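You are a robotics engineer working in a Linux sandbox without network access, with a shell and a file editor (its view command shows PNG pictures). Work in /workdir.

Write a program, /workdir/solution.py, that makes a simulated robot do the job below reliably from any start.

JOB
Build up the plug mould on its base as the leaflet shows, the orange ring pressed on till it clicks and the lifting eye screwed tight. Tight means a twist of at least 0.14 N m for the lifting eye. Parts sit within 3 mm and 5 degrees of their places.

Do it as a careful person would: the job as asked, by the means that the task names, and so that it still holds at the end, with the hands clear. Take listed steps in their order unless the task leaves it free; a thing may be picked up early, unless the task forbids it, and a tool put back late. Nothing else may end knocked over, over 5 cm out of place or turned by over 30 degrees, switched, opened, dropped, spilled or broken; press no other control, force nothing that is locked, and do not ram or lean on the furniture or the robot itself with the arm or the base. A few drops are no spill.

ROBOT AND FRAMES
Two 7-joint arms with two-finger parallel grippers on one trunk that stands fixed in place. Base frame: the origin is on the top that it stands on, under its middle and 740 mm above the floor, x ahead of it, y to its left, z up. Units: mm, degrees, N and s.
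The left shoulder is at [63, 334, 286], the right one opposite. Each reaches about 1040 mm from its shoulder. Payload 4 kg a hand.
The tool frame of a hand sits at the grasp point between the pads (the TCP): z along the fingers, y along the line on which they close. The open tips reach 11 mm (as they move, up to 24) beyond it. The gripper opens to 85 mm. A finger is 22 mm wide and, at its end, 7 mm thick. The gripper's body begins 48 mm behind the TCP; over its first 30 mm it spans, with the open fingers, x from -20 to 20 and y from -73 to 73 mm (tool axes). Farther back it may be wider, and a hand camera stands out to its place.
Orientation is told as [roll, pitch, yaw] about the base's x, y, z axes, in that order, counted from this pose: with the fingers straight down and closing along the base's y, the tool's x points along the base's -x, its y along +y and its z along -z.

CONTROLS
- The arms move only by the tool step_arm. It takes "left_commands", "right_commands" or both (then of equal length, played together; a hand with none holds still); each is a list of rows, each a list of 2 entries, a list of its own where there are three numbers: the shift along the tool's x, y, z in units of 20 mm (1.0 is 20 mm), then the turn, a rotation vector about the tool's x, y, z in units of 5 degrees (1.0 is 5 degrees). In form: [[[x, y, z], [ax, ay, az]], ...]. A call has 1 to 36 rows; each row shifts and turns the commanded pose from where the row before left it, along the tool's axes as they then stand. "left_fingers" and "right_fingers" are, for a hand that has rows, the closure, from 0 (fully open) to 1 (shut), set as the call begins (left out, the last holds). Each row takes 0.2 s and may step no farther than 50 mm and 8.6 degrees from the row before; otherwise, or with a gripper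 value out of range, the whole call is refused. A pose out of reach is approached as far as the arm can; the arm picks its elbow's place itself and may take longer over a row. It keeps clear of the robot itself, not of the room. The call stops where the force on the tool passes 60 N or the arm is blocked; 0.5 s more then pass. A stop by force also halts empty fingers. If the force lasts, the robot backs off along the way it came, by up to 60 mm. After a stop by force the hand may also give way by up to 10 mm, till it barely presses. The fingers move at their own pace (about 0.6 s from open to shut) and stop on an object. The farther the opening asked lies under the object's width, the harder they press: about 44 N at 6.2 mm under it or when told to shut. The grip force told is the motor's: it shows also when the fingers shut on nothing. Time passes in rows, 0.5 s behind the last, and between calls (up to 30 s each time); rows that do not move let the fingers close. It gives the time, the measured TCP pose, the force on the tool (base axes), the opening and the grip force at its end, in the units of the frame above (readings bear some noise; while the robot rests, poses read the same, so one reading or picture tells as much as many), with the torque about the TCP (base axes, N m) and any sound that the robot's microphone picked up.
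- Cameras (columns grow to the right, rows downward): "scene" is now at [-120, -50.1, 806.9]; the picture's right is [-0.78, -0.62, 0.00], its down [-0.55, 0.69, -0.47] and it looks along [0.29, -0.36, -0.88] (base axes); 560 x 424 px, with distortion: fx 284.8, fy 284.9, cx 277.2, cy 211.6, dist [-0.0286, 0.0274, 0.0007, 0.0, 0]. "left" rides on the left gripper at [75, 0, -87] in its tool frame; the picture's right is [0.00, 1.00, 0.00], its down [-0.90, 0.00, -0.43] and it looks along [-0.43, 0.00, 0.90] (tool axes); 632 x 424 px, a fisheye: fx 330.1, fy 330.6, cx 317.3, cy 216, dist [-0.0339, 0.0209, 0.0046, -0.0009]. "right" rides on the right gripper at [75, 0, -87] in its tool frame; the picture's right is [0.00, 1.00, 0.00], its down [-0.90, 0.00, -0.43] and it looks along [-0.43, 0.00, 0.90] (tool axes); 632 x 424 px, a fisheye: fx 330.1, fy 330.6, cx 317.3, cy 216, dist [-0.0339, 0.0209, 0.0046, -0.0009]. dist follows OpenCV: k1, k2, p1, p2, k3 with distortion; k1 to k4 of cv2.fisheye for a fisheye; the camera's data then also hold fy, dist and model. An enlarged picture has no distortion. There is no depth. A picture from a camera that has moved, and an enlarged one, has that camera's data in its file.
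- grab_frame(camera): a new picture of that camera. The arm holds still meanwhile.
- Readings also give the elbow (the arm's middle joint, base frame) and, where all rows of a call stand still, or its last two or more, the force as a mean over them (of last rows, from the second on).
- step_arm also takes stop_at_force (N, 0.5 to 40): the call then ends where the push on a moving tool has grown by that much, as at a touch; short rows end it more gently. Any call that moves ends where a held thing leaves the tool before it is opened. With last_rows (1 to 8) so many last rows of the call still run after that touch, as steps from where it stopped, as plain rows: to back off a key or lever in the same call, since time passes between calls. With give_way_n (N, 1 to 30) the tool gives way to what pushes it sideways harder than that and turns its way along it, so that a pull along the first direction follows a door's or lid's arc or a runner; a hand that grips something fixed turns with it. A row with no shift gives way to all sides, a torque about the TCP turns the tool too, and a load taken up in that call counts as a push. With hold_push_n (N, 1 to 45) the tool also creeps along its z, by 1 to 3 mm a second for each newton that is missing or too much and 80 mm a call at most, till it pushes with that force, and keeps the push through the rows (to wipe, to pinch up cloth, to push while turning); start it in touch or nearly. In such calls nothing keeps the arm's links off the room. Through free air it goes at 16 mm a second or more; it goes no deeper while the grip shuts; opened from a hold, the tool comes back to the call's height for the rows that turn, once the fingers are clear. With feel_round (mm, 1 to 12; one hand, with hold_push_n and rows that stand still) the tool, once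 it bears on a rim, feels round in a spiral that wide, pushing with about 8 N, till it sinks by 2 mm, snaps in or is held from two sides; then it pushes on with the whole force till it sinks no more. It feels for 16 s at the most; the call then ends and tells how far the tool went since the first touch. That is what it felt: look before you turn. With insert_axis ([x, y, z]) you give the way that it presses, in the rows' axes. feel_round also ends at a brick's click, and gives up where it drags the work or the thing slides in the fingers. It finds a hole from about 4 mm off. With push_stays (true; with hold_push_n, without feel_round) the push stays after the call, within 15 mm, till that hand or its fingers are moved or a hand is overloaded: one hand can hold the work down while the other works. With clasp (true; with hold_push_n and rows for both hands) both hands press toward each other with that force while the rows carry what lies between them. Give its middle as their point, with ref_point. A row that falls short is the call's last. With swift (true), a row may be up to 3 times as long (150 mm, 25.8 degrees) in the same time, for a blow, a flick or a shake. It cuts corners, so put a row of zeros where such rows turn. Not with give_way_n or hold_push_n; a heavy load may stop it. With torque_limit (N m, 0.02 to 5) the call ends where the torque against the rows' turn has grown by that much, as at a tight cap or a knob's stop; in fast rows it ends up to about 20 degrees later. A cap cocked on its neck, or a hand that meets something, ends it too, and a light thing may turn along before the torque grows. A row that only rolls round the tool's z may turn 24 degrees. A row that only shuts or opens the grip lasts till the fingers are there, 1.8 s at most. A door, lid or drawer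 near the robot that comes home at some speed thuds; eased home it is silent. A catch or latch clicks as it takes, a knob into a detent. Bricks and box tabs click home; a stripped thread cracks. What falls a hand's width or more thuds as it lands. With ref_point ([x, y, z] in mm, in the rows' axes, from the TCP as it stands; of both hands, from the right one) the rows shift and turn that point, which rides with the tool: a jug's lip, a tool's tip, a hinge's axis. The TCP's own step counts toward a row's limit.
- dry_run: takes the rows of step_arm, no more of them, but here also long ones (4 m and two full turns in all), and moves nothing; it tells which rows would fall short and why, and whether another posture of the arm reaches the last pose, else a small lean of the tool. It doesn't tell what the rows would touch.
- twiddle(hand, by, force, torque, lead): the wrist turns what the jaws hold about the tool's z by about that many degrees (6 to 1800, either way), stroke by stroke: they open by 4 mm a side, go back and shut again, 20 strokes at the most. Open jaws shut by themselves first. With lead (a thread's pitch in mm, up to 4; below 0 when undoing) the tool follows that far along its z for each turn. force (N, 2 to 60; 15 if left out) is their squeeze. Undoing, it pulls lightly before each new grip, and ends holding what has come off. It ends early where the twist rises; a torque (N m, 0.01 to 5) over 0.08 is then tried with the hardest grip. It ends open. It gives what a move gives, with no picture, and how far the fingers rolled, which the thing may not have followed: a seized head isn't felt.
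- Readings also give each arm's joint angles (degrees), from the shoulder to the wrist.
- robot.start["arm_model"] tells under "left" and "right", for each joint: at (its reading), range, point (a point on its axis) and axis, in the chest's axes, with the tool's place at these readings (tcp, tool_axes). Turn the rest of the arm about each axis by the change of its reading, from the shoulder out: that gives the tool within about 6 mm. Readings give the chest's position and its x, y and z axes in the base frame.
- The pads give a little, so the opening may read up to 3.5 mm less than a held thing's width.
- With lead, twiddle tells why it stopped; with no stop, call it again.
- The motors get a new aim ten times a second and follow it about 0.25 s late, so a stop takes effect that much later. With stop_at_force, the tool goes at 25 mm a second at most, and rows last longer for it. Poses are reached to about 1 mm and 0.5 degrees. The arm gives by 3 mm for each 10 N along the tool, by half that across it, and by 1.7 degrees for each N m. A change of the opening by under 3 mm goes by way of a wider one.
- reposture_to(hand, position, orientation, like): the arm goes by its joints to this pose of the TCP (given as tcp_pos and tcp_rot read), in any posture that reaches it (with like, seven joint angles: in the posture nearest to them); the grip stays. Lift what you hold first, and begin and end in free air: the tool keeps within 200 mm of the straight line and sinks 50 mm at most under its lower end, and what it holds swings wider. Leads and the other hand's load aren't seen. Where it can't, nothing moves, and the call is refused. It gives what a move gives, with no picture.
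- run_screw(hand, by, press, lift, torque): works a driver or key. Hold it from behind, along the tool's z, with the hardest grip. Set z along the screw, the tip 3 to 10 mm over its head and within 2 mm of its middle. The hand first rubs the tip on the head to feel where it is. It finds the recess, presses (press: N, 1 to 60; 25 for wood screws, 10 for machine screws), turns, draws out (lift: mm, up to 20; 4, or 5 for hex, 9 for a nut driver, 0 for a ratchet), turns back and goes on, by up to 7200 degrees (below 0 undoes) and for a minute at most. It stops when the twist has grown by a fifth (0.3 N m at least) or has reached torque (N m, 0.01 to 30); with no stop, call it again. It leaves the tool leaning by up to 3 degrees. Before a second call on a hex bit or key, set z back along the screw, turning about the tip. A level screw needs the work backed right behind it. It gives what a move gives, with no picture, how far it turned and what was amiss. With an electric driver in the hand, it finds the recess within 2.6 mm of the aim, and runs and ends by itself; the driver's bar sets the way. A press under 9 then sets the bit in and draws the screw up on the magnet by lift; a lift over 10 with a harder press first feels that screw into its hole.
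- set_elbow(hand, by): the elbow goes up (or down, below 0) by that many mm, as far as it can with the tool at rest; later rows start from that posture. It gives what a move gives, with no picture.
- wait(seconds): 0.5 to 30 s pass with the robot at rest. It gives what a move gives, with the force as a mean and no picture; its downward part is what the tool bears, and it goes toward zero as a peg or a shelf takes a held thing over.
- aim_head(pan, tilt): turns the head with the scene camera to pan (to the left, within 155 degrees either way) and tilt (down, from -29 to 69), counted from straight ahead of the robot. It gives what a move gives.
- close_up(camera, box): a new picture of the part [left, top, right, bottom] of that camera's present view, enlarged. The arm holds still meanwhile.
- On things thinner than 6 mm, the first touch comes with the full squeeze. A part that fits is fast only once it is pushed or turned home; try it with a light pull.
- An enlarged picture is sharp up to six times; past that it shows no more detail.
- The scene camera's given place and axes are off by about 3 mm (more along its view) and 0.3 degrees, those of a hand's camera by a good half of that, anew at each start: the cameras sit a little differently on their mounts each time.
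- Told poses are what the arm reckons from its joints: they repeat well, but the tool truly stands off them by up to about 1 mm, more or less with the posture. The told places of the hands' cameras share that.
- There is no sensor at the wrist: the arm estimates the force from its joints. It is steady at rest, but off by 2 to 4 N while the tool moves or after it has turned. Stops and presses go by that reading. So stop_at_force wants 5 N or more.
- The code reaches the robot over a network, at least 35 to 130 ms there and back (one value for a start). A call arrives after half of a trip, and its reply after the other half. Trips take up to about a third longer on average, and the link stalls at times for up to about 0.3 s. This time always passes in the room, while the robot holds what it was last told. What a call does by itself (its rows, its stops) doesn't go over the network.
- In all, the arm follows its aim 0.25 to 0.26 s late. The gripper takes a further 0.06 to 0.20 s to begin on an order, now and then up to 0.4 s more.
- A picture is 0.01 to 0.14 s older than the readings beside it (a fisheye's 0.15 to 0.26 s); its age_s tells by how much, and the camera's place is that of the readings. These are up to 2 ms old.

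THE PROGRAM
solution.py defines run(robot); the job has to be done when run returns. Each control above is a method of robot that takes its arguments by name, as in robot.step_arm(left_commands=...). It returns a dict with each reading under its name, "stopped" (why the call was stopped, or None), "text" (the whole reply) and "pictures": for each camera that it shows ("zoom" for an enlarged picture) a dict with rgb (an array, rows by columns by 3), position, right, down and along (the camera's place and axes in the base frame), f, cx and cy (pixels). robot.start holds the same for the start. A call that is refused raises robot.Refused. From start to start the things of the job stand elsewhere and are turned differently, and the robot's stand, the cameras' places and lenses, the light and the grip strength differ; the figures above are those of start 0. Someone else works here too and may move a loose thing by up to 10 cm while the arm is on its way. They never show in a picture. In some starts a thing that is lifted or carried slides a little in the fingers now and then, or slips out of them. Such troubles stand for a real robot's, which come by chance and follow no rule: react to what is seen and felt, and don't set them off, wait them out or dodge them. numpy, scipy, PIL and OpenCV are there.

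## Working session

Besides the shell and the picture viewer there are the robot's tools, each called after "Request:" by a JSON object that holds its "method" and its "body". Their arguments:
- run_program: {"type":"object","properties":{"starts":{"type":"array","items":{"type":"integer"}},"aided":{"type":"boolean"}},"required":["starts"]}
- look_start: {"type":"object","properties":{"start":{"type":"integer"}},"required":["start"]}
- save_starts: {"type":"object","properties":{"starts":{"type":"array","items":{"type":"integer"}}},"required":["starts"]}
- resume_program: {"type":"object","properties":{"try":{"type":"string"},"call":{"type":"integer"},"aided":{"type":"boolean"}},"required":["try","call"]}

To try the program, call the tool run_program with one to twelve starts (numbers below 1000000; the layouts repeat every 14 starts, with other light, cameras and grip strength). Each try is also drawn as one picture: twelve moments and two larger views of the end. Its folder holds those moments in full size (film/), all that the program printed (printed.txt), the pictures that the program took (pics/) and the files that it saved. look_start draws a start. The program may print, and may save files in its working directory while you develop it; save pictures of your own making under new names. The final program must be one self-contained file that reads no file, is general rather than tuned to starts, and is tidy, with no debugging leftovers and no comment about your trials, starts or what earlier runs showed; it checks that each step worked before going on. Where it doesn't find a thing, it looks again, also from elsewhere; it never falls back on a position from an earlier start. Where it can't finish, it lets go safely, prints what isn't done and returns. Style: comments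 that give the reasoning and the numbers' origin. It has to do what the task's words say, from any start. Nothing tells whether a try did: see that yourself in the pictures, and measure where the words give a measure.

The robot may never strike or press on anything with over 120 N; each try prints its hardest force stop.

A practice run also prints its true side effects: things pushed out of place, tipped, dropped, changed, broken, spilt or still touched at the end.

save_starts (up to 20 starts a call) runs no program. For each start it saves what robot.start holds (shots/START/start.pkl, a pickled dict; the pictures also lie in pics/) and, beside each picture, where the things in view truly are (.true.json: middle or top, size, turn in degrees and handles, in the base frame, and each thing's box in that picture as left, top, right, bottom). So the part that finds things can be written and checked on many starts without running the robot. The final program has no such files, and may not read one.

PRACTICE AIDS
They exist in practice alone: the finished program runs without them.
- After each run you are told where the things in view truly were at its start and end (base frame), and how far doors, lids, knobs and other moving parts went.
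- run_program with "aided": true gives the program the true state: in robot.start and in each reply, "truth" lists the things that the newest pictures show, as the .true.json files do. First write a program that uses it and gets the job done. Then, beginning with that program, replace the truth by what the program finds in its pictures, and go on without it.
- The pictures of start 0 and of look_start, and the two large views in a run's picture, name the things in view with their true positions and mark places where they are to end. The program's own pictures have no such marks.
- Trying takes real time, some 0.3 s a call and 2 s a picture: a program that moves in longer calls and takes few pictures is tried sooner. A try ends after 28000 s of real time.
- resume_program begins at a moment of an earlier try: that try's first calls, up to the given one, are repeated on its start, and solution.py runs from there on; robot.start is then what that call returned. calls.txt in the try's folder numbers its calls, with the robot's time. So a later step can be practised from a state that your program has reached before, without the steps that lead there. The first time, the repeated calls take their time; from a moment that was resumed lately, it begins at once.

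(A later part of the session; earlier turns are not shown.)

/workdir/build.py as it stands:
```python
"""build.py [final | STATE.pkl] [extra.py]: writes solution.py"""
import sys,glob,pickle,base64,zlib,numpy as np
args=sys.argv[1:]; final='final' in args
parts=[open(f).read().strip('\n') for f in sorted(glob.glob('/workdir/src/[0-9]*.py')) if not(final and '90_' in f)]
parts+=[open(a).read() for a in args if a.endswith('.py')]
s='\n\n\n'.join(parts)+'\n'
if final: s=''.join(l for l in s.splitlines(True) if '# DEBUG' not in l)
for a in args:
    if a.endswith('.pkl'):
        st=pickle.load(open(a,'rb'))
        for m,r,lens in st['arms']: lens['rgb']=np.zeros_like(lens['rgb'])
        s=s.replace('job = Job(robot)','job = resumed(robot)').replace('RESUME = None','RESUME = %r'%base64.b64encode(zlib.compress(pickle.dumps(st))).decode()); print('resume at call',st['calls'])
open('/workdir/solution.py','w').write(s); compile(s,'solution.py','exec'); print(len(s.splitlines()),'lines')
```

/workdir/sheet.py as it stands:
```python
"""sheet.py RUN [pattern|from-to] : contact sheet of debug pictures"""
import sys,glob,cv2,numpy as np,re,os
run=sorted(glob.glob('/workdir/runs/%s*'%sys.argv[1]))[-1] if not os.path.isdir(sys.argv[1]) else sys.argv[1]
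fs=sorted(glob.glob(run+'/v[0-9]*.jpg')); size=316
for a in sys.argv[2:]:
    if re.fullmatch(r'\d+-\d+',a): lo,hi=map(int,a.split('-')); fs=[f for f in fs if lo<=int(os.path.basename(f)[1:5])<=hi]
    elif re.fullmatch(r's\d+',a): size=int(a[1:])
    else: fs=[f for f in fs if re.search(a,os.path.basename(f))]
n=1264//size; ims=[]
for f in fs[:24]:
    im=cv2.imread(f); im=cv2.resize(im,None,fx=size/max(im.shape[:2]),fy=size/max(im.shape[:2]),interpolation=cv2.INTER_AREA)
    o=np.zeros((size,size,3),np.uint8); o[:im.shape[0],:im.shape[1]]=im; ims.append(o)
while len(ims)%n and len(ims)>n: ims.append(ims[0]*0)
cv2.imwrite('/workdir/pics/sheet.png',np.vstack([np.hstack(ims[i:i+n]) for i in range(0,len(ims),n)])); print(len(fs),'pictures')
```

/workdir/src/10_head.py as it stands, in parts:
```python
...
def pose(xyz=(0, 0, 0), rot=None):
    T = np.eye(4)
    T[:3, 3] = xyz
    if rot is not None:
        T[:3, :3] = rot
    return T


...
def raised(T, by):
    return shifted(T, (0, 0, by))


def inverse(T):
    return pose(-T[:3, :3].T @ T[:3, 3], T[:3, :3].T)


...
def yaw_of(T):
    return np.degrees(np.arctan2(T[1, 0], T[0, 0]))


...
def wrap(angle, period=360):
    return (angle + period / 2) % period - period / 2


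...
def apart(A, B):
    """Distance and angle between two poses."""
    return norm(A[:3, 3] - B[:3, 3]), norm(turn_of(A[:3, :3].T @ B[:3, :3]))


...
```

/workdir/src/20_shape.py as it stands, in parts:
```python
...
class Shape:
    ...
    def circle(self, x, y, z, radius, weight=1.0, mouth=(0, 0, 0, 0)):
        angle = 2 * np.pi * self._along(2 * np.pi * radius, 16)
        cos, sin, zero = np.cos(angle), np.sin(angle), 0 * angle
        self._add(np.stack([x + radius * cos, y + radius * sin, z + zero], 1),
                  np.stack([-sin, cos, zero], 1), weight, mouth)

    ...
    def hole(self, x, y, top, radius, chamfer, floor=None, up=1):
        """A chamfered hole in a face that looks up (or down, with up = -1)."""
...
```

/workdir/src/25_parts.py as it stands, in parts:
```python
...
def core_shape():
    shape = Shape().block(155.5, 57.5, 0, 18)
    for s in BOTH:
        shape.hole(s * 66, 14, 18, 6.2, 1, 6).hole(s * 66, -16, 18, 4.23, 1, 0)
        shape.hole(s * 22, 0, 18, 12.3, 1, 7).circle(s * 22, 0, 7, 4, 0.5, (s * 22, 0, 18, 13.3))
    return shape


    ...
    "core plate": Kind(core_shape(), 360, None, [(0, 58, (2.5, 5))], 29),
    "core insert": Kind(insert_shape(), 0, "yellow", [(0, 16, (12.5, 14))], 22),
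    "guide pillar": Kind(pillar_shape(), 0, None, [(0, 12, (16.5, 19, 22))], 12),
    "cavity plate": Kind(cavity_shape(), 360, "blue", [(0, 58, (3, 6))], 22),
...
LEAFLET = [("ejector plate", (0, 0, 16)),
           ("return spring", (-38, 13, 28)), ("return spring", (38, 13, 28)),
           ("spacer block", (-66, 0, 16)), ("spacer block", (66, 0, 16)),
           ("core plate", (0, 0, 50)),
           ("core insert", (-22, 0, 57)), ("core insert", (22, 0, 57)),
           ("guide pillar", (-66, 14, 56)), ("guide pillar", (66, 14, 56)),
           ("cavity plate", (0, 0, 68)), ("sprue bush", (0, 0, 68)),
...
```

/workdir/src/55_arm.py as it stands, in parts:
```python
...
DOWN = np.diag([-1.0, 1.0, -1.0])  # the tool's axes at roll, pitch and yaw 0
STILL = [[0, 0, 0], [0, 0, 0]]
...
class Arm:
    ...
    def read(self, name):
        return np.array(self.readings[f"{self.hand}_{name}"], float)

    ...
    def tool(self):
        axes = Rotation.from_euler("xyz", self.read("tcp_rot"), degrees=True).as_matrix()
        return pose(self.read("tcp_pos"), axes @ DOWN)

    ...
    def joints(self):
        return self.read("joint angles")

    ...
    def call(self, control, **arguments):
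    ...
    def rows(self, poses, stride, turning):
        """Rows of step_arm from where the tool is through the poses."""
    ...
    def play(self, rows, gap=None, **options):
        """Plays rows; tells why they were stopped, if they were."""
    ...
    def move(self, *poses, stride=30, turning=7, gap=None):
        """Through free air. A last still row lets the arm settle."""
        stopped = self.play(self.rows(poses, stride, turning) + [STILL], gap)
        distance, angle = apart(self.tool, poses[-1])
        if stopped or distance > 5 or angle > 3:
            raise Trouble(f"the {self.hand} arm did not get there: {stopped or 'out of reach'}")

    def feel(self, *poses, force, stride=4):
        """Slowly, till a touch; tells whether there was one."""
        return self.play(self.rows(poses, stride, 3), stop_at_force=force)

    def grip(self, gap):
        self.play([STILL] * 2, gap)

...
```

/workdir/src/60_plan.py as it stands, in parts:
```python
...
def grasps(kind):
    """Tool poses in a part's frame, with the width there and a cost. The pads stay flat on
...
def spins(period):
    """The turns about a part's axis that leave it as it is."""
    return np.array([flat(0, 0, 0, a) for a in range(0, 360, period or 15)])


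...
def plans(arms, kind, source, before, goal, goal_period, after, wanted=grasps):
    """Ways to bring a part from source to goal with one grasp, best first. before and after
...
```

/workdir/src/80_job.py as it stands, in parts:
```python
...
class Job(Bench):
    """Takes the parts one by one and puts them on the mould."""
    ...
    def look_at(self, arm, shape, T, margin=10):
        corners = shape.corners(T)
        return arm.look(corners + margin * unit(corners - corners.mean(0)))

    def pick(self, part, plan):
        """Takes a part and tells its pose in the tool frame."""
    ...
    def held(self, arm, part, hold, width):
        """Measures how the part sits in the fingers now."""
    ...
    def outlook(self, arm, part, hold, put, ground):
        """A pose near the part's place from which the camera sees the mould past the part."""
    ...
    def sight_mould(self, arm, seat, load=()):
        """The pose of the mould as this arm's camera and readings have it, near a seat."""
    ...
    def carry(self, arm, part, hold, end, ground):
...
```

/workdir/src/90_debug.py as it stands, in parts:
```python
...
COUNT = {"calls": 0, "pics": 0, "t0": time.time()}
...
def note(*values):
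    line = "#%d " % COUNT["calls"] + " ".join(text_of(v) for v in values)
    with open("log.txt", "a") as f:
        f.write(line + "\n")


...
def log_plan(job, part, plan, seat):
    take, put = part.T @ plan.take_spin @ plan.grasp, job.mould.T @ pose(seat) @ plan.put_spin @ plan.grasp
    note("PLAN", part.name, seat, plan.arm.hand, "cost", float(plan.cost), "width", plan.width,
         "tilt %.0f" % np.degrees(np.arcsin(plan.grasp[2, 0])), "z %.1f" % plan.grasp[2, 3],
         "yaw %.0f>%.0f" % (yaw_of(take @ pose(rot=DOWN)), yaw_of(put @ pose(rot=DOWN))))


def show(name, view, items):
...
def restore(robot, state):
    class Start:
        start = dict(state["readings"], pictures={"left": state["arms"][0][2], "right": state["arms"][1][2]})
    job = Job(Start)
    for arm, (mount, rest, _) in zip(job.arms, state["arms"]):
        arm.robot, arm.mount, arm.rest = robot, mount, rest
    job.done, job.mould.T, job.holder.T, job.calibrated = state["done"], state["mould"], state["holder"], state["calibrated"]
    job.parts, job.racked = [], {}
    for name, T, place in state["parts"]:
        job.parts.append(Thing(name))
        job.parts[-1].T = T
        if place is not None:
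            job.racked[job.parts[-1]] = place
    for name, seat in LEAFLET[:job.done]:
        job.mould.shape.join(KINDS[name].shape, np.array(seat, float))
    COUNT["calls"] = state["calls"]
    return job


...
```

```bash
cd /workdir && cat runs/014_start3/log.txt; tail -8 runs/014_start3/moves.txt; python3 sheet.py runs/014_start3 'held|placed'
```

```text
#97 CHECKPOINT 3 t 191.00 real 43
#97 PLAN spacer block [-66.00 0.00 16.00] left cost 0.21 width 58 tilt 16 z 31.6 yaw 76>90
#103 seen spacer block <372.3 -195.4 -0.9 yaw 76.3 tilt 0.3> moved [-0.75 0.90 -0.90] 0.98
#106 grip 58.00 [0.70 2.20 0.50] [0.47 0.17]
#107 lifted 58.00 [0.50 1.30 0.70]
#110 mould [-0.22 1.43 0.69] [0.14 -0.36 -0.24] 0.84
#112 held spacer block across 0.15 depth -0.79 tilt 0.80 0.85 58.00
#113 over [-0.13 0.31 47.57] [-0.12 0.19 -0.32] [0.30 0.60 0.80]
#114 down False [0.37 -0.19 -0.73] [-0.42 -0.19 0.18] [-0.80 1.30 -0.70] [-0.10 -0.16 0.14]
#118 mould [-0.45 0.43 1.41] [0.19 0.08 -0.35] 0.89
#118 placed spacer block [0.27 -0.07 -1.59] 1.20 0.95
#118 CHECKPOINT 4 t 228.40 real 99
#118 PLAN spacer block [66.00 0.00 16.00] left cost 0.00 width 58 tilt 0 z 29.4 yaw 100>90
#124 seen spacer block <369.0 -254.2 -0.5 yaw 99.9 tilt 0.4> moved [0.19 -0.00 -0.46] 0.99
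#127 grip 58.00 [0.20 -0.50 -0.90] [0.68 0.13]
#128 lifted 58.00 [1.90 -0.20 -0.90]
#131 mould [0.80 1.33 -0.04] [0.05 0.25 -0.23] 0.83
#133 held spacer block across 0.10 depth -0.21 tilt 0.67 0.96 58.00
#134 over [0.20 0.27 47.67] [0.00 0.13 0.03] [1.10 -0.60 -2.50]
#135 down False [-0.00 -0.03 0.57] [0.00 0.13 0.03] [0.10 0.20 0.20] [0.00 -0.07 0.07]
#139 mould [0.56 0.97 -0.35] [0.04 0.38 -0.25] 0.82
#139 placed spacer block [0.09 -0.00 0.48] 0.22 0.93
#139 CHECKPOINT 5 t 262.30 real 151
#139 PLAN core plate [0.00 0.00 50.00] right cost 1.30 width 58 tilt -16 z 24.1 yaw 97>90
#146 seen core plate <319.8 -593.6 -0.2 yaw 97.5 tilt 0.1> moved [0.60 0.42 -0.24] 0.87
#149 grip 58.00 [-1.10 0.20 2.20] [0.59 0.26]
#150 lifted 58.00 [-1.20 -0.10 -5.40]
#153 mould [0.51 0.60 0.31] [-0.18 0.31 0.04] 0.75
#155 held core plate across -0.16 depth -0.88 tilt 0.02 0.82 58.00
#156 over [0.42 -0.46 31.61] [-0.21 -0.15 0.29] [-0.40 -0.40 -1.30]
#157 down False [0.32 0.44 0.01] [-0.01 -0.05 -0.08] [-0.10 0.30 -2.20] [0.13 0.33 0.11]
#161 mould [0.48 0.76 1.17] [-0.13 0.17 -0.23] 0.71
#161 placed core plate [0.08 0.48 -0.89] 0.25 0.85
#161 CHECKPOINT 6 t 299.10 real 214
#161 PLAN core insert [-22.00 0.00 57.00] right cost 0.21 width 16 tilt -8 z 38.0 yaw -180>165
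#167 seen core insert <323.3 -105.3 1.0 yaw -0.0 tilt 0.1> moved [0.52 0.03 0.98] 0.86
#170 grip 16.00 [1.70 0.90 0.70] [0.72 0.37]
#171 lifted 16.00 [0.10 -1.30 -2.20]
#174 mould [0.48 0.64 0.46] [0.31 0.22 -0.03] 0.77
#176 held core insert across 0.50 depth 0.11 tilt 0.07 0.81 16.00
#177 over [0.27 0.26 25.46] [0.24 0.14 0.19] [1.60 -1.40 -1.10]
#178 down False [-0.13 -0.34 1.26] [-0.10 0.03 -0.27] [-2.30 1.20 11.30] [-0.16 0.01 0.13]
#182 mould [0.83 0.71 0.47] [0.26 0.20 -0.00] 0.79
#182 placed core insert [-0.15 -0.14 1.08] 1.19 0.81
#182 CHECKPOINT 7 t 333.90 real 269
#182 PLAN core insert [22.00 0.00 57.00] left cost 0.09 width 16 tilt 8 z 38.0 yaw 0>90
#189 seen core insert <299.5 -171.6 0.2 yaw 0.0 tilt 0.0> moved [-0.32 0.03 0.23] 0.94
#192 grip 16.00 [-0.70 -1.70 0.20] [0.78 0.37]
#193 lifted 16.00 [0.10 -1.60 -1.70]
#196 mould [0.61 1.44 -0.25] [0.03 -0.09 -0.42] 0.82
#198 held core insert across -0.58 depth 0.02 tilt -0.56 0.89 16.00
#199 over [0.13 -0.20 24.94] [-0.04 -0.04 -0.32] [-2.20 -2.70 0.20]
#200 down False [0.33 -0.50 1.54] [-0.04 -0.04 0.18] [-2.90 1.60 6.00] [0.14 -0.39 0.12]
#201 down False [0.00 -0.10 1.44] [-0.14 -0.14 0.19] [-1.40 4.30 8.70] [0.08 0.00 0.00]
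#196 308s t=363.4 close_up left [[271.90 -327.90 128.90] [-0.40 8.00 90.50] [-2.60 -2.20 -0.20] [78.50 56.20 19.80 51.10 -20.50 67.80 28.00] 16.00]
#197 311s t=365.4 step_arm left [[272.20 -327.50 125.20] [0.10 7.70 90.00] [-2.40 -2.80 1.30] [78.00 56.60 19.50 50.60 -20.60 68.10 28.60] 16.00]
#198 313s t=365.4 close_up left [[272.20 -327.50 125.20] [0.10 7.70 90.00] [-2.40 -2.80 1.30] [78.00 56.60 19.50 50.60 -20.60 68.10 28.60] 16.00]
#199 315s t=366.7 step_arm left [[272.30 -327.70 119.60] [-0.10 8.40 89.50] [-2.20 -2.70 0.20] [78.00 56.40 19.10 52.40 -20.80 66.00 29.60] 16.00]
#200 322s t=369.9 step_arm left [[272.50 -328.00 96.20] [-0.10 8.40 90.00] [-2.90 1.60 6.00] [78.10 57.70 18.60 53.90 -20.90 63.10 29.50] 16.00]
#201 327s t=370.9 step_arm left [[272.50 -328.10 96.10] [-0.20 8.50 90.00] [-1.40 4.30 8.70] [78.10 57.70 18.60 54.00 -20.90 63.00 29.50] 16.00]
#202 330s t=372.5 step_arm left [[272.40 -328.00 96.00] [-0.10 8.40 90.00] [0.00 0.10 -0.50] [78.00 57.80 18.50 53.80 -20.80 63.20 29.40] 24.00]
#203 332s t=373.8 step_arm left [[272.70 -327.50 120.90] [-0.10 8.50 89.50] [1.70 -0.60 -3.50] [77.80 56.20 18.40 52.30 -20.10 66.00 29.30] 24.00]
9 pictures
```

```bash
cd /workdir && grep -E '^#(15[6-9]|160|17[7-9]|18[01]|11[3-7]) ' runs/014_start3/moves.txt | cut -c1-120
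```

```text
#113 84s t=218.7 step_arm left [[271.60 -414.70 94.90] [0.30 15.00 89.80] [0.30 0.60 0.80] [73.50 67.30 6.10 32.50 -11.6
#114 92s t=224.3 step_arm left [[272.10 -415.20 46.60] [-0.10 15.30 90.20] [-0.80 1.30 -0.70] [73.80 69.50 5.80 36.70 -1
#115 94s t=225.6 step_arm left [[272.10 -415.20 46.60] [-0.10 15.30 90.20] [-1.20 0.60 -1.00] [73.80 69.50 5.80 36.70 -1
#116 95s t=227.2 step_arm left [[271.80 -415.50 93.90] [-0.10 15.30 90.20] [-2.50 -0.20 0.10] [73.70 67.00 5.80 33.70 -1
#117 96s t=228.4 step_arm left [[271.80 -415.50 93.70] [-0.10 15.30 90.20] [-2.70 -0.60 0.10] [73.70 67.00 5.80 33.70 -1
#156 198s t=290.8 step_arm right [[272.40 -355.20 105.30] [-0.50 -15.50 90.50] [-0.40 -0.40 -1.30] [-34.90 15.70 -8.90 1
#157 206s t=294.8 step_arm right [[272.30 -354.30 73.70] [-0.40 -15.70 90.10] [-0.10 0.30 -2.20] [-36.10 22.60 -10.90 14
#158 209s t=296.4 step_arm right [[272.20 -354.20 73.80] [-0.50 -15.60 90.00] [-1.20 -0.90 -3.50] [-36.20 22.50 -11.00 1
#159 211s t=298.0 step_arm right [[272.90 -354.90 110.40] [-0.50 -15.60 90.00] [2.20 1.20 -1.90] [-34.30 14.60 -8.10 140
#160 212s t=299.1 step_arm right [[272.00 -354.40 110.60] [-0.40 -15.60 90.00] [1.90 0.90 -2.20] [-34.30 14.60 -8.10 140
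#177 252s t=326.0 step_arm right [[274.30 -374.50 121.60] [0.00 -8.50 165.40] [1.60 -1.40 -1.10] [-1.40 13.50 13.10 135.
#178 259s t=329.4 step_arm right [[273.90 -375.10 97.40] [0.30 -8.30 164.90] [-2.30 1.20 11.30] [-2.20 17.60 12.50 137.1
#179 263s t=331.0 step_arm right [[274.10 -375.10 97.30] [0.50 -8.20 164.90] [0.90 0.70 0.40] [-1.90 17.60 12.50 137.10 
#180 265s t=332.3 step_arm right [[274.70 -375.40 124.40] [0.50 -8.20 164.90] [0.70 1.20 -1.50] [-0.80 12.90 13.40 134.9
#181 266s t=333.9 step_arm right [[274.70 -375.40 124.20] [0.50 -8.20 164.90] [1.10 1.00 -1.30] [-0.80 12.90 13.40 134.9
```

View /workdir/pics/sheet.png

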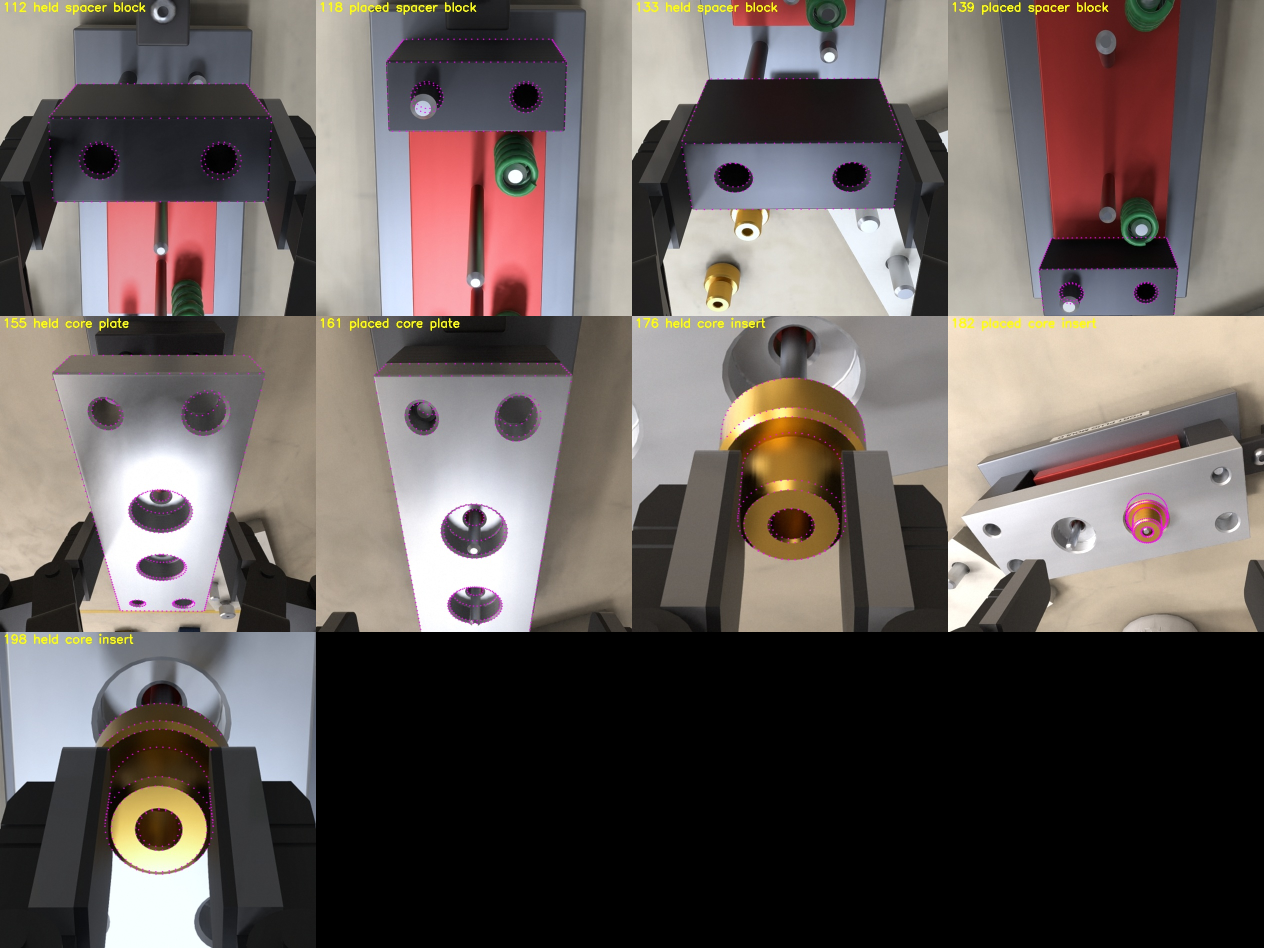

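```bash
cd /workdir && python3 - <<'E'
p='src/25_parts.py'; s=open(p).read()
s=s.replace("shape.hole(s * 22, 0, 18, 12.3, 1, 7).circle(s * 22, 0, 7, 4,","shape.hole(s * 22, 0, 18, 12.3, 1, 8).circle(s * 22, 0, 8, 4,")
s=s.replace('(-22, 0, 57)','(-22, 0, 58)').replace('(22, 0, 57)','(22, 0, 58)').replace('[(0, 16, (12.5, 14))], 22)','[(0, 16, (12.5, 14))], 21)')
open(p,'w').write(s)
p='src/55_arm.py'; s=open(p).read()
s=s.replace('''        stopped = self.play(self.rows(poses, stride, turning) + [STILL], gap)
        distance, angle''','''        stopped = self.play(self.rows(poses, stride, turning) + [STILL], gap)
        # Rows add to the commanded pose, which a push may have left off the measured one.
        if not stopped and 1.5 < apart(self.tool, poses[-1])[0] < 15:
            stopped = self.play(self.rows(poses[-1:], stride, turning) + [STILL])
        distance, angle''')
open(p,'w').write(s)
E
python3 build.py runs/014_start3/state07.pkl
```

```text
resume at call 182
1674 lines
```

Request:
{"method": "resume_program", "body": {"try": "runs/014_start3", "call": 182}}

```text
start 3: the program ran to its end; ended at 560 s after 133 calls; force stops 0; side effects: none; picture: runs/015_start3/film.png
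truly, at the start (base frame, mm): ejector plate middle [421.0, -574.0, 32.0], turned 101.0 degrees; core plate middle [320.0, -594.0, 9.0], turned 97.0 degrees; cavity plate middle [136.0, -568.0, 11.0], turned 124.0 degrees; return spring middle [179.0, -219.0, 29.0], turned 115.0 degrees; spacer block middle [369.0, -255.0, 17.0], turned 100.0 degrees; core insert middle [300.0, -172.0, 11.0], turned 90.0 degrees; guide pillar middle [233.0, -194.0, 21.0], turned 115.0 degrees; return spring middle [154.0, -165.0, 29.0], turned 115.0 degrees; spacer block middle [373.0, -196.0, 17.0], turned 76.0 degrees; core insert middle [323.0, -106.0, 11.0], turned 86.0 degrees; guide pillar middle [208.0, -140.0, 21.0], turned 115.0 degrees; sprue bush middle [183.0, -85.0, 21.0], turned 115.0 degrees; locating ring middle [429.0, -115.0, 6.0], turned -66.0 degrees; lifting eye middle [129.0, -110.0, 33.0], turned 115.0 degrees; filter bowl middle [252.0, -790.0, 88.0], turned 90.0 degrees; baffle nut middle [252.0, -790.0, 87.0], turned 90.0 degrees
truly, at the end (base frame, mm): ejector plate middle [272.0, -352.0, 48.0], turned 90.0 degrees; core plate middle [272.0, -352.0, 59.0], turned 90.0 degrees; cavity plate middle [272.0, -353.0, 79.0], turned 90.0 degrees; return spring middle [259.0, -390.0, 39.0], turned 155.0 degrees; spacer block middle [272.0, -286.0, 33.0], turned 90.0 degrees; core insert middle [272.0, -330.0, 69.0], turned 180.0 degrees; guide pillar middle [258.0, -418.0, 72.0], turned 59.0 degrees; return spring middle [260.0, -314.0, 39.0], turned 110.0 degrees; spacer block middle [272.0, -418.0, 33.0], turned 90.0 degrees; core insert middle [272.0, -374.0, 69.0], turned 70.0 degrees; guide pillar middle [258.0, -286.0, 72.0], turned 89.0 degrees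; sprue bush middle [273.0, -353.0, 85.0], turned 14.0 degrees; locating ring middle [272.0, -353.0, 97.0], turned 23.0 degrees; lifting eye middle [129.0, -110.0, 33.0], turned 115.0 degrees; filter bowl middle [252.0, -790.0, 88.0], turned 90.0 degrees; pin holder middle [181.0, -152.0, 14.0], turned 115.0 degrees
truly, parts that move: brown kit box inner wall turns from 90 (shut) to 0 (open) degrees: 0 at the start, 0 to 0 on the way, 0 at the end
```

```bash
cd /workdir && cat runs/015_start3/log.txt | cut -c1-220; python3 sheet.py runs/015_start3 'held|placed'
```

```text
#182 CHECKPOINT 7 t 333.90 real 175
#182 PLAN core insert [22.00 0.00 58.00] left cost 0.05 width 16 tilt 8 z 38.0 yaw 0>90
#189 seen core insert <299.7 -171.7 0.3 yaw 0.0 tilt 0.0> moved [-0.07 -0.06 0.35] 0.94
#192 grip 16.00 [-0.50 0.40 -0.40] [1.09 0.32]
#193 lifted 16.00 [-1.00 -0.40 -1.70]
#196 mould [1.12 1.37 -0.49] [0.06 -0.26 -0.42] 0.79
#198 held core insert across 0.09 depth 0.01 tilt -0.14 0.90 16.00
#199 over [0.21 0.39 24.38] [0.36 -0.10 0.06] [-4.60 -2.70 -1.10]
#200 down False [-0.09 -0.41 0.68] [-0.04 0.20 0.12] [-0.30 0.50 4.40] [0.00 0.12 0.19]
#204 mould [0.56 1.29 0.05] [0.14 -0.15 -0.37] 0.85
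#204 placed core insert [0.19 -0.21 1.51] 1.44 0.90
#204 CHECKPOINT 8 t 373.10 real 228
#204 PLAN guide pillar [-66.00 14.00 56.00] left cost 0.22 width 12 tilt 16 z 42.8 yaw 160>105
#210 seen guide pillar <233.3 -194.1 4.3 yaw 114.7 tilt 0.0> moved [-0.24 -0.08 0.29] 0.84
#213 grip 12.00 [1.10 0.00 0.60] [0.29 0.43]
#214 lifted 12.00 [0.00 -0.40 -2.50]
#218 mould [0.04 1.42 0.45] [0.30 0.29 -0.47] 0.78
#220 held guide pillar across 1.14 depth -1.86 tilt 3.82 0.74 12.00
#221 over [-0.30 -0.58 14.97] [-0.11 0.09 -0.21] [1.30 0.70 -0.90]
#222 down False [0.10 -1.08 -0.43] [-0.54 -0.23 0.23] [2.30 -3.70 -0.20] [-0.25 0.14 0.01]
#226 mould [-0.14 1.53 -0.47] [0.09 -0.18 -0.41] 0.85
#226 placed guide pillar [0.02 -0.03 0.15] 0.43 0.86
#226 CHECKPOINT 9 t 410.50 real 286
#226 PLAN guide pillar [66.00 14.00 56.00] left cost 0.00 width 12 tilt 0 z 40.7 yaw 115>90
#233 seen guide pillar <208.4 -139.6 4.2 yaw 114.7 tilt 0.0> moved [-0.09 -0.08 0.17] 0.91
#236 grip 12.00 [-0.10 0.60 -0.80] [1.33 0.10]
#237 lifted 12.00 [-0.80 -0.20 -0.70]
#240 mould [0.53 1.17 1.14] [0.48 -0.13 -0.38] 0.82
#242 held guide pillar across -0.24 depth -0.44 tilt 0.03 0.83 12.00
#243 over [0.44 -0.13 14.97] [-0.15 -0.02 -0.09] [-1.00 0.90 -0.10]
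#244 down False [0.34 0.07 -0.83] [0.25 -0.22 -0.10] [1.00 -0.80 -1.60] [0.14 0.03 0.07]
#248 mould [0.65 1.27 0.87] [0.47 -0.17 -0.35] 0.85
#248 placed guide pillar [0.05 0.21 -3.72] 2.19 0.84
#248 CHECKPOINT 10 t 444.40 real 330
#248 PLAN cavity plate [0.00 0.00 68.00] right cost 1.01 width 58 tilt -16 z 24.6 yaw 124>90
#255 seen cavity plate <135.8 -568.4 0.7 yaw 124.0 tilt 0.2> moved [0.94 0.21 0.73] 0.92
#258 grip 58.00 [0.60 0.90 2.60] [0.72 0.50]
#259 lifted 58.00 [-0.40 1.30 -5.80]
#263 mould [0.13 1.13 -0.23] [0.22 -0.09 -0.10] 0.69
#265 held cavity plate across 0.18 depth 0.26 tilt -0.16 0.91 58.00
#266 over [-0.68 0.52 25.27] [0.07 0.11 0.26] [0.70 -0.20 -6.10]
#267 down False [0.42 -0.58 0.37] [0.07 -0.17 -0.12] [-0.70 4.60 1.60] [-0.28 0.21 0.24]
#272 mould [1.37 0.47 1.20] [0.35 -0.47 -0.77] 0.69
#272 placed cavity plate [-0.65 -0.16 -0.84] 0.71 0.95
#272 CHECKPOINT 11 t 484.10 real 403
#272 PLAN sprue bush [0.00 0.00 68.00] left cost 0.09 width 22 tilt 8 z 48.8 yaw -170>90
#279 seen sprue bush <183.2 -84.9 3.5 yaw 114.7 tilt 0.0> moved [-0.16 0.13 -0.49] 0.85
#282 grip 21.60 [-0.40 -0.40 1.20] [0.67 0.10]
#283 lifted 21.60 [-0.70 -0.40 -2.40]
#286 mould [0.19 0.96 -0.49] [0.01 0.06 -0.56] 0.89
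#288 held sprue bush across -0.15 depth 0.26 tilt -0.31 0.89 21.60
#289 over [0.42 -0.14 24.65] [0.23 0.07 -0.10] [0.90 1.10 -1.90]
#290 down False [0.02 -0.24 0.55] [-0.37 -0.02 -0.09] [0.70 -0.30 3.80] [0.12 0.36 0.06]
#294 mould [0.56 0.66 0.12] [0.17 0.10 -0.63] 0.91
#294 placed sprue bush [-0.09 -0.07 0.00] 0.54 0.97
#294 CHECKPOINT 12 t 523.40 real 468
#294 PLAN locating ring [0.00 0.00 90.00] left cost 0.05 width 42 tilt 8 z 25.5 yaw -0>90
#300 seen locating ring <428.7 -114.5 0.5 yaw -0.0 tilt 0.1> moved [-0.35 0.18 0.54] 0.97
#303 grip 41.60 [-0.20 -1.20 0.20] [1.28 0.20]
#304 lifted 41.60 [0.80 0.00 -1.50]
#307 mould [0.84 0.61 0.79] [0.57 0.10 -0.69] 0.89
#309 held locating ring across -0.04 depth 0.58 tilt -0.29 0.95 41.60
#310 over [0.24 0.06 14.96] [0.08 0.23 0.22] [-1.70 -0.60 0.30]
#311 down False [-0.26 0.06 0.46] [-0.22 -0.26 -0.21] [-1.20 0.20 1.70] [-0.05 -0.11 -0.02]
#315 mould [0.60 0.52 0.15] [0.55 0.06 -0.64] 0.92
#315 placed locating ring [0.17 -0.06 1.43] 0.61 0.98
#315 CHECKPOINT 13 t 560.10 real 521
12 pictures
```

View /workdir/pics/sheet.png

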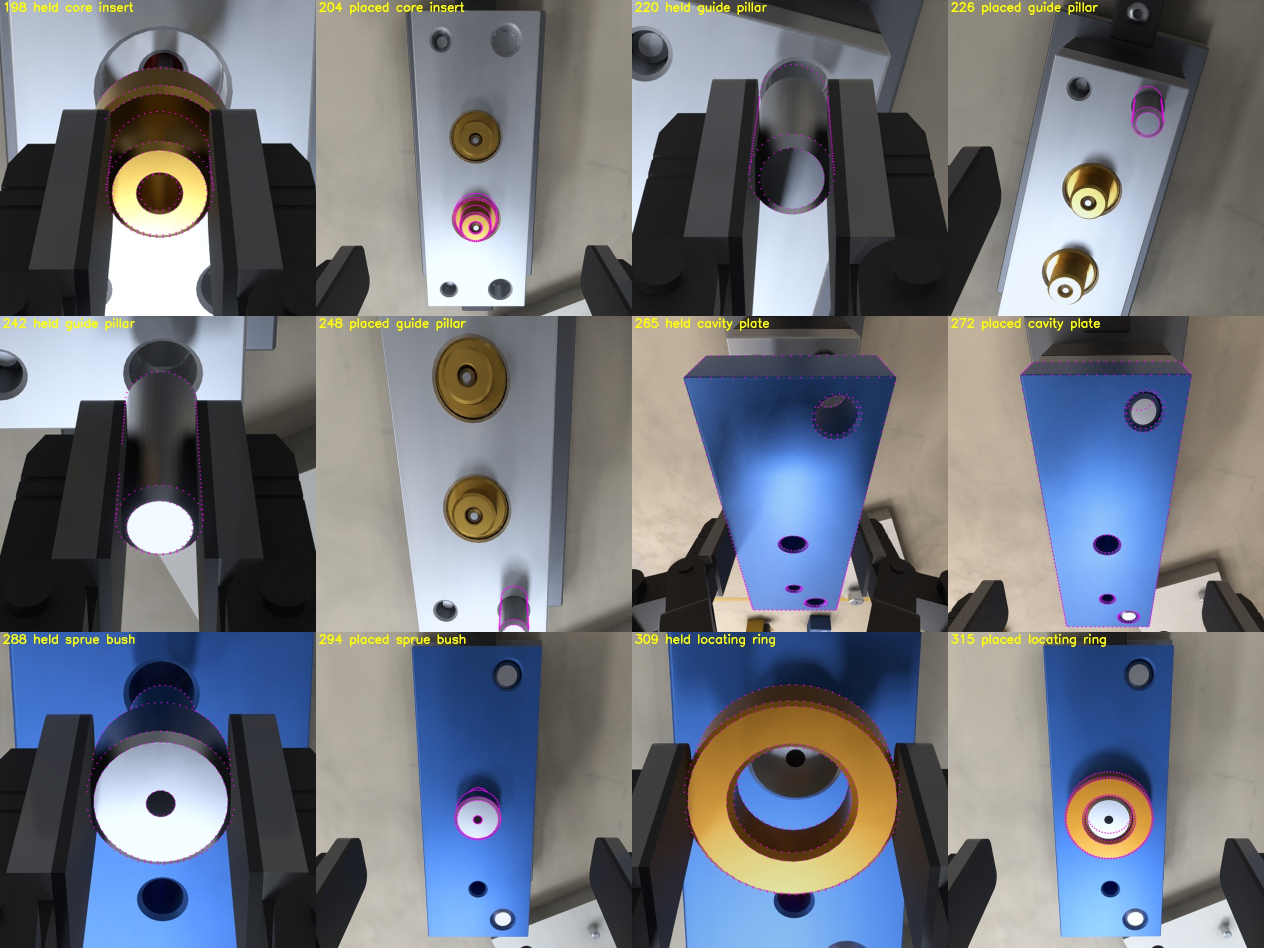

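```bash
cd /workdir && python3 - <<'E'
p='src/25_parts.py'; s=open(p).read()
s=s.replace("shape.hole(s * 66, 14, 18, 6.2, 1, 6)","shape.hole(s * 66, 14, 18, 6.2, 1, 5)")
s=s.replace('(-66, 14, 56)','(-66, 14, 55)').replace('(66, 14, 56)','(66, 14, 55)').replace('(16.5, 19, 22))], 12)','(16.5, 19, 22))], 13)')
open(p,'w').write(s)
p='src/90_debug.py'; s=open(p).read()
s=s.replace('''    COUNT["calls"] = state["calls"]
''','''    COUNT["calls"] = state["calls"]
    job.arms[0].readings.update({k: v for k, v in robot.start.items() if k != "pictures"})
''')
open(p,'w').write(s)
E
cat > dev/x_ring.py <<'E'
def run(robot):
    job = Job(robot)
    arm = job.arms[0]
    z0 = arm.tool[2, 3]
    for n in range(16):
        rows = arm.rows([raised(arm.tool, -1.0)], 4, 3) + [STILL] * 2
        reply = arm.call("step_arm", left_commands=rows)
        note(n, arm.tool[2, 3] - z0, arm.read("contact_force"), arm.gap, [k for k in reply if not k.startswith(("left", "right", "chest", "head"))] if n == 0 else "")
        if arm.read("contact_force")[2] > 48: break
    arm.grip(55)
    arm.move(raised(arm.tool, 30))
E
python3 build.py runs/015_start3/state12.pkl dev/x_ring.py
```

```text
resume at call 294
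1689 lines
```

Request:
{"method": "resume_program", "body": {"try": "runs/015_start3", "call": 311}}

```text
start 3: the program ran to its end; ended at 579 s after 19 calls; force stops 0; side effects: none; picture: runs/016_start3/film.png
truly, at the start (base frame, mm): ejector plate middle [421.0, -574.0, 32.0], turned 101.0 degrees; core plate middle [320.0, -594.0, 9.0], turned 97.0 degrees; cavity plate middle [136.0, -568.0, 11.0], turned 124.0 degrees; return spring middle [179.0, -219.0, 29.0], turned 115.0 degrees; spacer block middle [369.0, -255.0, 17.0], turned 100.0 degrees; core insert middle [300.0, -172.0, 11.0], turned 90.0 degrees; guide pillar middle [233.0, -194.0, 21.0], turned 115.0 degrees; return spring middle [154.0, -165.0, 29.0], turned 115.0 degrees; spacer block middle [373.0, -196.0, 17.0], turned 76.0 degrees; core insert middle [323.0, -106.0, 11.0], turned 86.0 degrees; guide pillar middle [208.0, -140.0, 21.0], turned 115.0 degrees; sprue bush middle [183.0, -85.0, 21.0], turned 115.0 degrees; locating ring middle [429.0, -115.0, 6.0], turned -66.0 degrees; lifting eye middle [129.0, -110.0, 33.0], turned 115.0 degrees; filter bowl middle [252.0, -790.0, 88.0], turned 90.0 degrees; baffle nut middle [252.0, -790.0, 87.0], turned 90.0 degrees
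truly, at the end (base frame, mm): ejector plate middle [272.0, -352.0, 48.0], turned 90.0 degrees; core plate middle [272.0, -352.0, 59.0], turned 90.0 degrees; cavity plate middle [272.0, -353.0, 79.0], turned 89.0 degrees; spacer block middle [272.0, -286.0, 33.0], turned 90.0 degrees; core insert middle [272.0, -330.0, 69.0], turned 180.0 degrees; guide pillar middle [258.0, -418.0, 72.0], turned 59.0 degrees; spacer block middle [272.0, -418.0, 33.0], turned 90.0 degrees; core insert middle [272.0, -374.0, 69.0], turned 70.0 degrees; guide pillar middle [259.0, -286.0, 72.0], turned 89.0 degrees; sprue bush middle [273.0, -353.0, 85.0], turned 14.0 degrees; locating ring middle [272.0, -353.0, 96.0], turned 22.0 degrees; lifting eye middle [129.0, -110.0, 33.0], turned 115.0 degrees; filter bowl middle [252.0, -790.0, 88.0], turned 90.0 degrees; pin holder middle [181.0, -152.0, 14.0], turned 115.0 degrees; baffle nut middle [252.0, -790.0, 87.0], turned 90.0 degrees; leaflet middle [-111.0, -443.0, 133.0], turned 92.0 degrees
truly, parts that move: brown kit box inner wall turns from 90 (shut) to 0 (open) degrees: 0 at the start, 0 to 0 on the way, 0 at the end; brown kit box wall top turns from 90 (shut) to 0 (open) degrees: -0 at the start, -0 to -0 on the way, -0 at the end; brown kit box front wall turns from 90 (shut) to 0 (open) degrees: -0 at the start, -0 to -0 on the way, -0 at the end
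```

```bash
cd /workdir && cat runs/016_start3/log.txt | cut -c1-260
```

```text
#295   ! step_arm left heard: snap
#295 0 -0.90 [-2.10 1.00 2.60] 41.60 [stopped text t heard pictures]
#296 1 -0.90 [-2.00 1.10 3.60] 41.60 
#297 2 -1.00 [-2.10 1.70 4.80] 41.60 
#298 3 -1.00 [-2.60 2.40 6.10] 41.60 
#299 4 -1.00 [-2.50 2.80 7.50] 41.60 
#300 5 -1.00 [-2.90 3.50 8.40] 41.60 
#301 6 -1.00 [-3.20 4.30 9.80] 41.60 
#302 7 -1.00 [-3.70 4.70 11.00] 41.60 
#303 8 -1.00 [-3.70 5.20 12.20] 41.60 
#304 9 -1.00 [-3.80 5.80 13.30] 41.60 
#305 10 -1.00 [-4.10 6.40 14.50] 41.60 
#306 11 -1.00 [-4.50 6.20 15.20] 41.60 
#307 12 -1.10 [-4.80 6.40 16.60] 41.60 
#308 13 -2.40 [-4.80 5.90 16.10] 41.60 
#309 14 -2.80 [-5.10 6.30 16.90] 41.60 
#310 15 -2.90 [-5.20 7.50 18.80] 41.60 
```

```bash
cd /workdir && cut -c1-130 runs/016_start3/moves.txt | sed -n '12,17p'
cat > dev/x_eye.py <<'E'
def run(robot):
    job = Job(robot)
    name, seat = LEAFLET[13]
    seat = np.array(seat, float); job.level = 90
    part = job.parts[0]
    def upright(kind):
        return [g for g in grasps(kind) if abs(g[0][2, 0]) < 0.01 and g[1] == 9 and g[0][2, 3] > 50]
    found = plans(job.arms[:1], part.kind, part.T, job.ground(), job.mould.T @ pose(seat), 0, job.ground(part), upright)
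    plan = found[0]
    best = min(spins(0), key=lambda s: abs(wrap(yaw_of(job.mould.T @ pose(seat) @ s @ plan.grasp @ pose(rot=DOWN)) - 240)))
    plan = plan._replace(put_spin=best)
    log_plan(job, part, plan, seat)
    hold = job.pick(part, plan)
    arm, ground, entry = plan.arm, job.ground(part), part.kind.entry
    place = pose(seat) @ plan.put_spin
    job.carry(arm, part, hold, job.outlook(arm, part, hold, job.mould.T @ place @ inverse(hold), ground), ground)
    mould, _ = job.sight_mould(arm, seat, [(part.shape, hold)])
    over = raised(mould @ place @ inverse(hold), entry + 8)
    arm.move(raised(over, max(arm.tool[2, 3] - over[2, 3], 4)), over, stride=20)
    hold = job.held(arm, part, hold, plan.width)
    note("hold", hold)
    put = mould @ place @ inverse(hold)
    arm.move(raised(put, entry + 3))
    t = arm.feel(raised(put, 2), force=7, stride=1)
    note("down", bool(t), arm.tool[:3, 3] - put[:3, 3], arm.read("contact_force"), arm.joints)
    for n in range(4):
        for half in range(2):
            stopped = arm.play([[[0, 0, 0], [0, 0, 15 / 5]]] * 6, hold_push_n=4, torque_limit=0.25)
            note("stroke", n, stopped, arm.tool[:3, 3] - put[:3, 3], arm.read("contact_force"), arm.read("torque"), arm.gap, arm.joints[6])
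        arm.grip(50)
        show("open", job.look_at(arm, part.shape, arm.tool @ hold, 25), [(part.shape, arm.tool @ hold)])
        arm.play([[[0, 0, 0], [0, 0, -22.5 / 5]]] * 8)
        arm.grip(0)
        note("regrip", arm.tool[:3, 3] - put[:3, 3], arm.read("contact_force"), arm.read("torque"), arm.gap, arm.joints[6])
E
python3 build.py runs/015_start3/state13.pkl dev/x_eye.py
```

```text
#306 462s t=570.4 step_arm left [[272.30 -350.20 115.80] [0.30 9.00 89.40] [-4.50 6.20 15.20] [77.30 59.80 18.60 45.40 -21.10 68.8
#307 476s t=571.5 step_arm left [[272.30 -350.20 115.70] [0.30 9.10 89.40] [-4.80 6.40 16.60] [77.30 59.80 18.60 45.50 -21.10 68.7
#308 489s t=572.7 step_arm left [[272.20 -350.80 114.40] [0.30 9.10 89.40] [-4.80 5.90 16.10] [77.30 59.90 18.60 45.50 -21.10 68.5
#309 508s t=573.9 step_arm left [[272.20 -351.00 114.00] [0.20 9.10 89.40] [-5.10 6.30 16.90] [77.40 60.00 18.60 45.40 -21.10 68.6
#310 525s t=575.0 step_arm left [[272.20 -351.10 113.90] [0.10 9.10 89.40] [-5.20 7.50 18.80] [77.40 60.00 18.60 45.40 -21.00 68.5
#311 540s t=576.6 step_arm left [[272.30 -351.10 113.70] [0.10 9.00 89.50] [-2.20 -0.30 -1.60] [77.40 60.00 18.50 45.40 -20.80 68.
resume at call 315
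1712 lines
```

Request:
{"method": "resume_program", "body": {"try": "runs/015_start3", "call": 315}}

```text
start 3: the program ran to its end; ended at 640 s after 41 calls; force stops 0; side effects: mould eye is still touched; picture: runs/017_start3/film.png
truly, at the start (base frame, mm): ejector plate middle [421.0, -574.0, 32.0], turned 101.0 degrees; core plate middle [320.0, -594.0, 9.0], turned 97.0 degrees; cavity plate middle [136.0, -568.0, 11.0], turned 124.0 degrees; return spring middle [179.0, -219.0, 29.0], turned 115.0 degrees; spacer block middle [369.0, -255.0, 17.0], turned 100.0 degrees; core insert middle [300.0, -172.0, 11.0], turned 90.0 degrees; guide pillar middle [233.0, -194.0, 21.0], turned 115.0 degrees; return spring middle [154.0, -165.0, 29.0], turned 115.0 degrees; spacer block middle [373.0, -196.0, 17.0], turned 76.0 degrees; core insert middle [323.0, -106.0, 11.0], turned 86.0 degrees; guide pillar middle [208.0, -140.0, 21.0], turned 115.0 degrees; sprue bush middle [183.0, -85.0, 21.0], turned 115.0 degrees; locating ring middle [429.0, -115.0, 6.0], turned -66.0 degrees; lifting eye middle [129.0, -110.0, 33.0], turned 115.0 degrees; filter bowl middle [252.0, -790.0, 88.0], turned 90.0 degrees; baffle nut middle [252.0, -790.0, 87.0], turned 90.0 degrees
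truly, at the end (base frame, mm): ejector plate middle [272.0, -352.0, 48.0], turned 90.0 degrees; core plate middle [272.0, -352.0, 59.0], turned 90.0 degrees; cavity plate middle [272.0, -352.0, 79.0], turned 89.0 degrees; spacer block middle [272.0, -286.0, 33.0], turned 90.0 degrees; guide pillar middle [258.0, -418.0, 72.0], turned 56.0 degrees; spacer block middle [272.0, -418.0, 33.0], turned 90.0 degrees; guide pillar middle [259.0, -286.0, 72.0], turned 78.0 degrees; sprue bush middle [273.0, -352.0, 85.0], turned 11.0 degrees; locating ring middle [272.0, -352.0, 97.0], turned 22.0 degrees; lifting eye middle [273.0, -306.0, 110.0], turned 20.0 degrees; pin holder middle [181.0, -152.0, 14.0], turned 115.0 degrees; filter bowl middle [252.0, -790.0, 88.0], turned 90.0 degrees; baffle nut middle [252.0, -790.0, 87.0], turned 90.0 degrees; clogged element middle [322.0, -950.0, 21.0], turned -90.0 degrees; leaflet middle [-111.0, -443.0, 133.0], turned 92.0 degrees; spares tray middle [322.0, -950.0, 6.0], turned 90.0 degrees
truly, parts that move: brown kit box left back ear turns from 90 (shut) to 0 (open) degrees: 0 at the start, 0 to 0 on the way, 0 at the end
```

```bash
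cd /workdir && cat runs/017_start3/log.txt | cut -c1-300; python3 sheet.py runs/017_start3
```

```text
#315 PLAN lifting eye [46.00 0.00 79.00] left cost 0.35 width 9 tilt 0 z 52.2 yaw 115>-120
#321 seen lifting eye <128.7 -109.2 7.4 yaw 113.7 tilt 0.6> moved [-0.23 0.93 0.40] 0.51
#324 grip 8.00 [-0.90 -0.70 -0.50] [0.50 0.10]
#325 lifted 8.00 [-1.10 1.10 -1.00]
#328 mould [1.82 1.82 2.22] [0.19 -0.13 -0.52] 0.78
#330 held lifting eye across 0.16 depth 0.74 tilt 1.53 0.67 8.00
#330 hold <0.3 0.0 52.7 yaw -179.9 tilt 178.6>
#332 down False [-1.03 0.31 5.75] [-1.90 -0.90 5.70] [79.00 60.10 27.30 41.20 -24.80 82.90 -120.90]
#333 stroke 0 None [-0.43 0.71 5.65] [-1.40 1.80 3.80] [0.09 -0.04 -0.03] 8.00 -36.20
#334   ! step_arm left stopped in row 6 (left hand): the torque grew by the amount asked; the commanded pose is now the measured one
#334 stroke 0 stopped in row 6 (left hand): the torque grew by the amount asked; the commanded pose is now the measured one [-0.53 0.71 5.15] [0.30 -3.10 2.60] [0.34 0.02 0.02] 8.00 34.70
#338 regrip [-0.33 0.31 4.75] [-0.30 1.20 1.80] [0.04 0.09 -0.02] 8.00 -126.50
#339 stroke 1 None [0.07 -0.19 4.25] [1.80 -2.80 5.70] [0.08 -0.05 -0.15] 8.00 -40.80
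#340   ! step_arm left stopped in row 4 (left hand): the torque grew by the amount asked; the commanded pose is now the measured one
#340 stroke 1 stopped in row 4 (left hand): the torque grew by the amount asked; the commanded pose is now the measured one [-0.93 -0.29 4.25] [-0.10 -1.90 1.40] [0.30 0.11 0.02] 8.00 -7.50
#344 regrip [-1.23 -0.69 4.05] [1.60 -1.00 0.10] [-0.35 0.08 0.23] 8.00 -175.30
#345 stroke 2 None [-1.93 -0.99 4.05] [-1.10 0.90 3.80] [0.18 -0.02 0.06] 8.00 -86.60
#346 stroke 2 None [-1.23 0.31 3.65] [-1.20 3.60 4.00] [-0.03 0.14 0.10] 8.00 1.30
#350 regrip [-1.03 -0.99 2.25] [2.70 -1.80 1.10] [0.07 0.15 0.02] 8.00 -175.50
#351   ! step_arm left stopped in row 2 (left hand): the torque grew by the amount asked; the commanded pose is now the measured one
#351 stroke 3 stopped in row 2 (left hand): the torque grew by the amount asked; the commanded pose is now the measured one [-1.03 -0.99 2.15] [2.20 -0.60 2.10] [0.08 0.09 0.13] 8.00 -158.50
#352 stroke 3 None [-0.53 -0.69 1.95] [0.60 -0.50 3.90] [0.21 -0.40 0.07] 8.00 -69.90
#355   ! step_arm left left hand out of reach, approached as far as the arm can: row 5 (row 5: joint 7 at its end (1 is at the shoulder); short by 0.0 mm and 5.0 degrees)
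#356 regrip [-1.63 -0.29 0.45] [3.00 2.70 1.70] [-0.36 0.19 0.34] 31.60 -175.50
7 pictures
```

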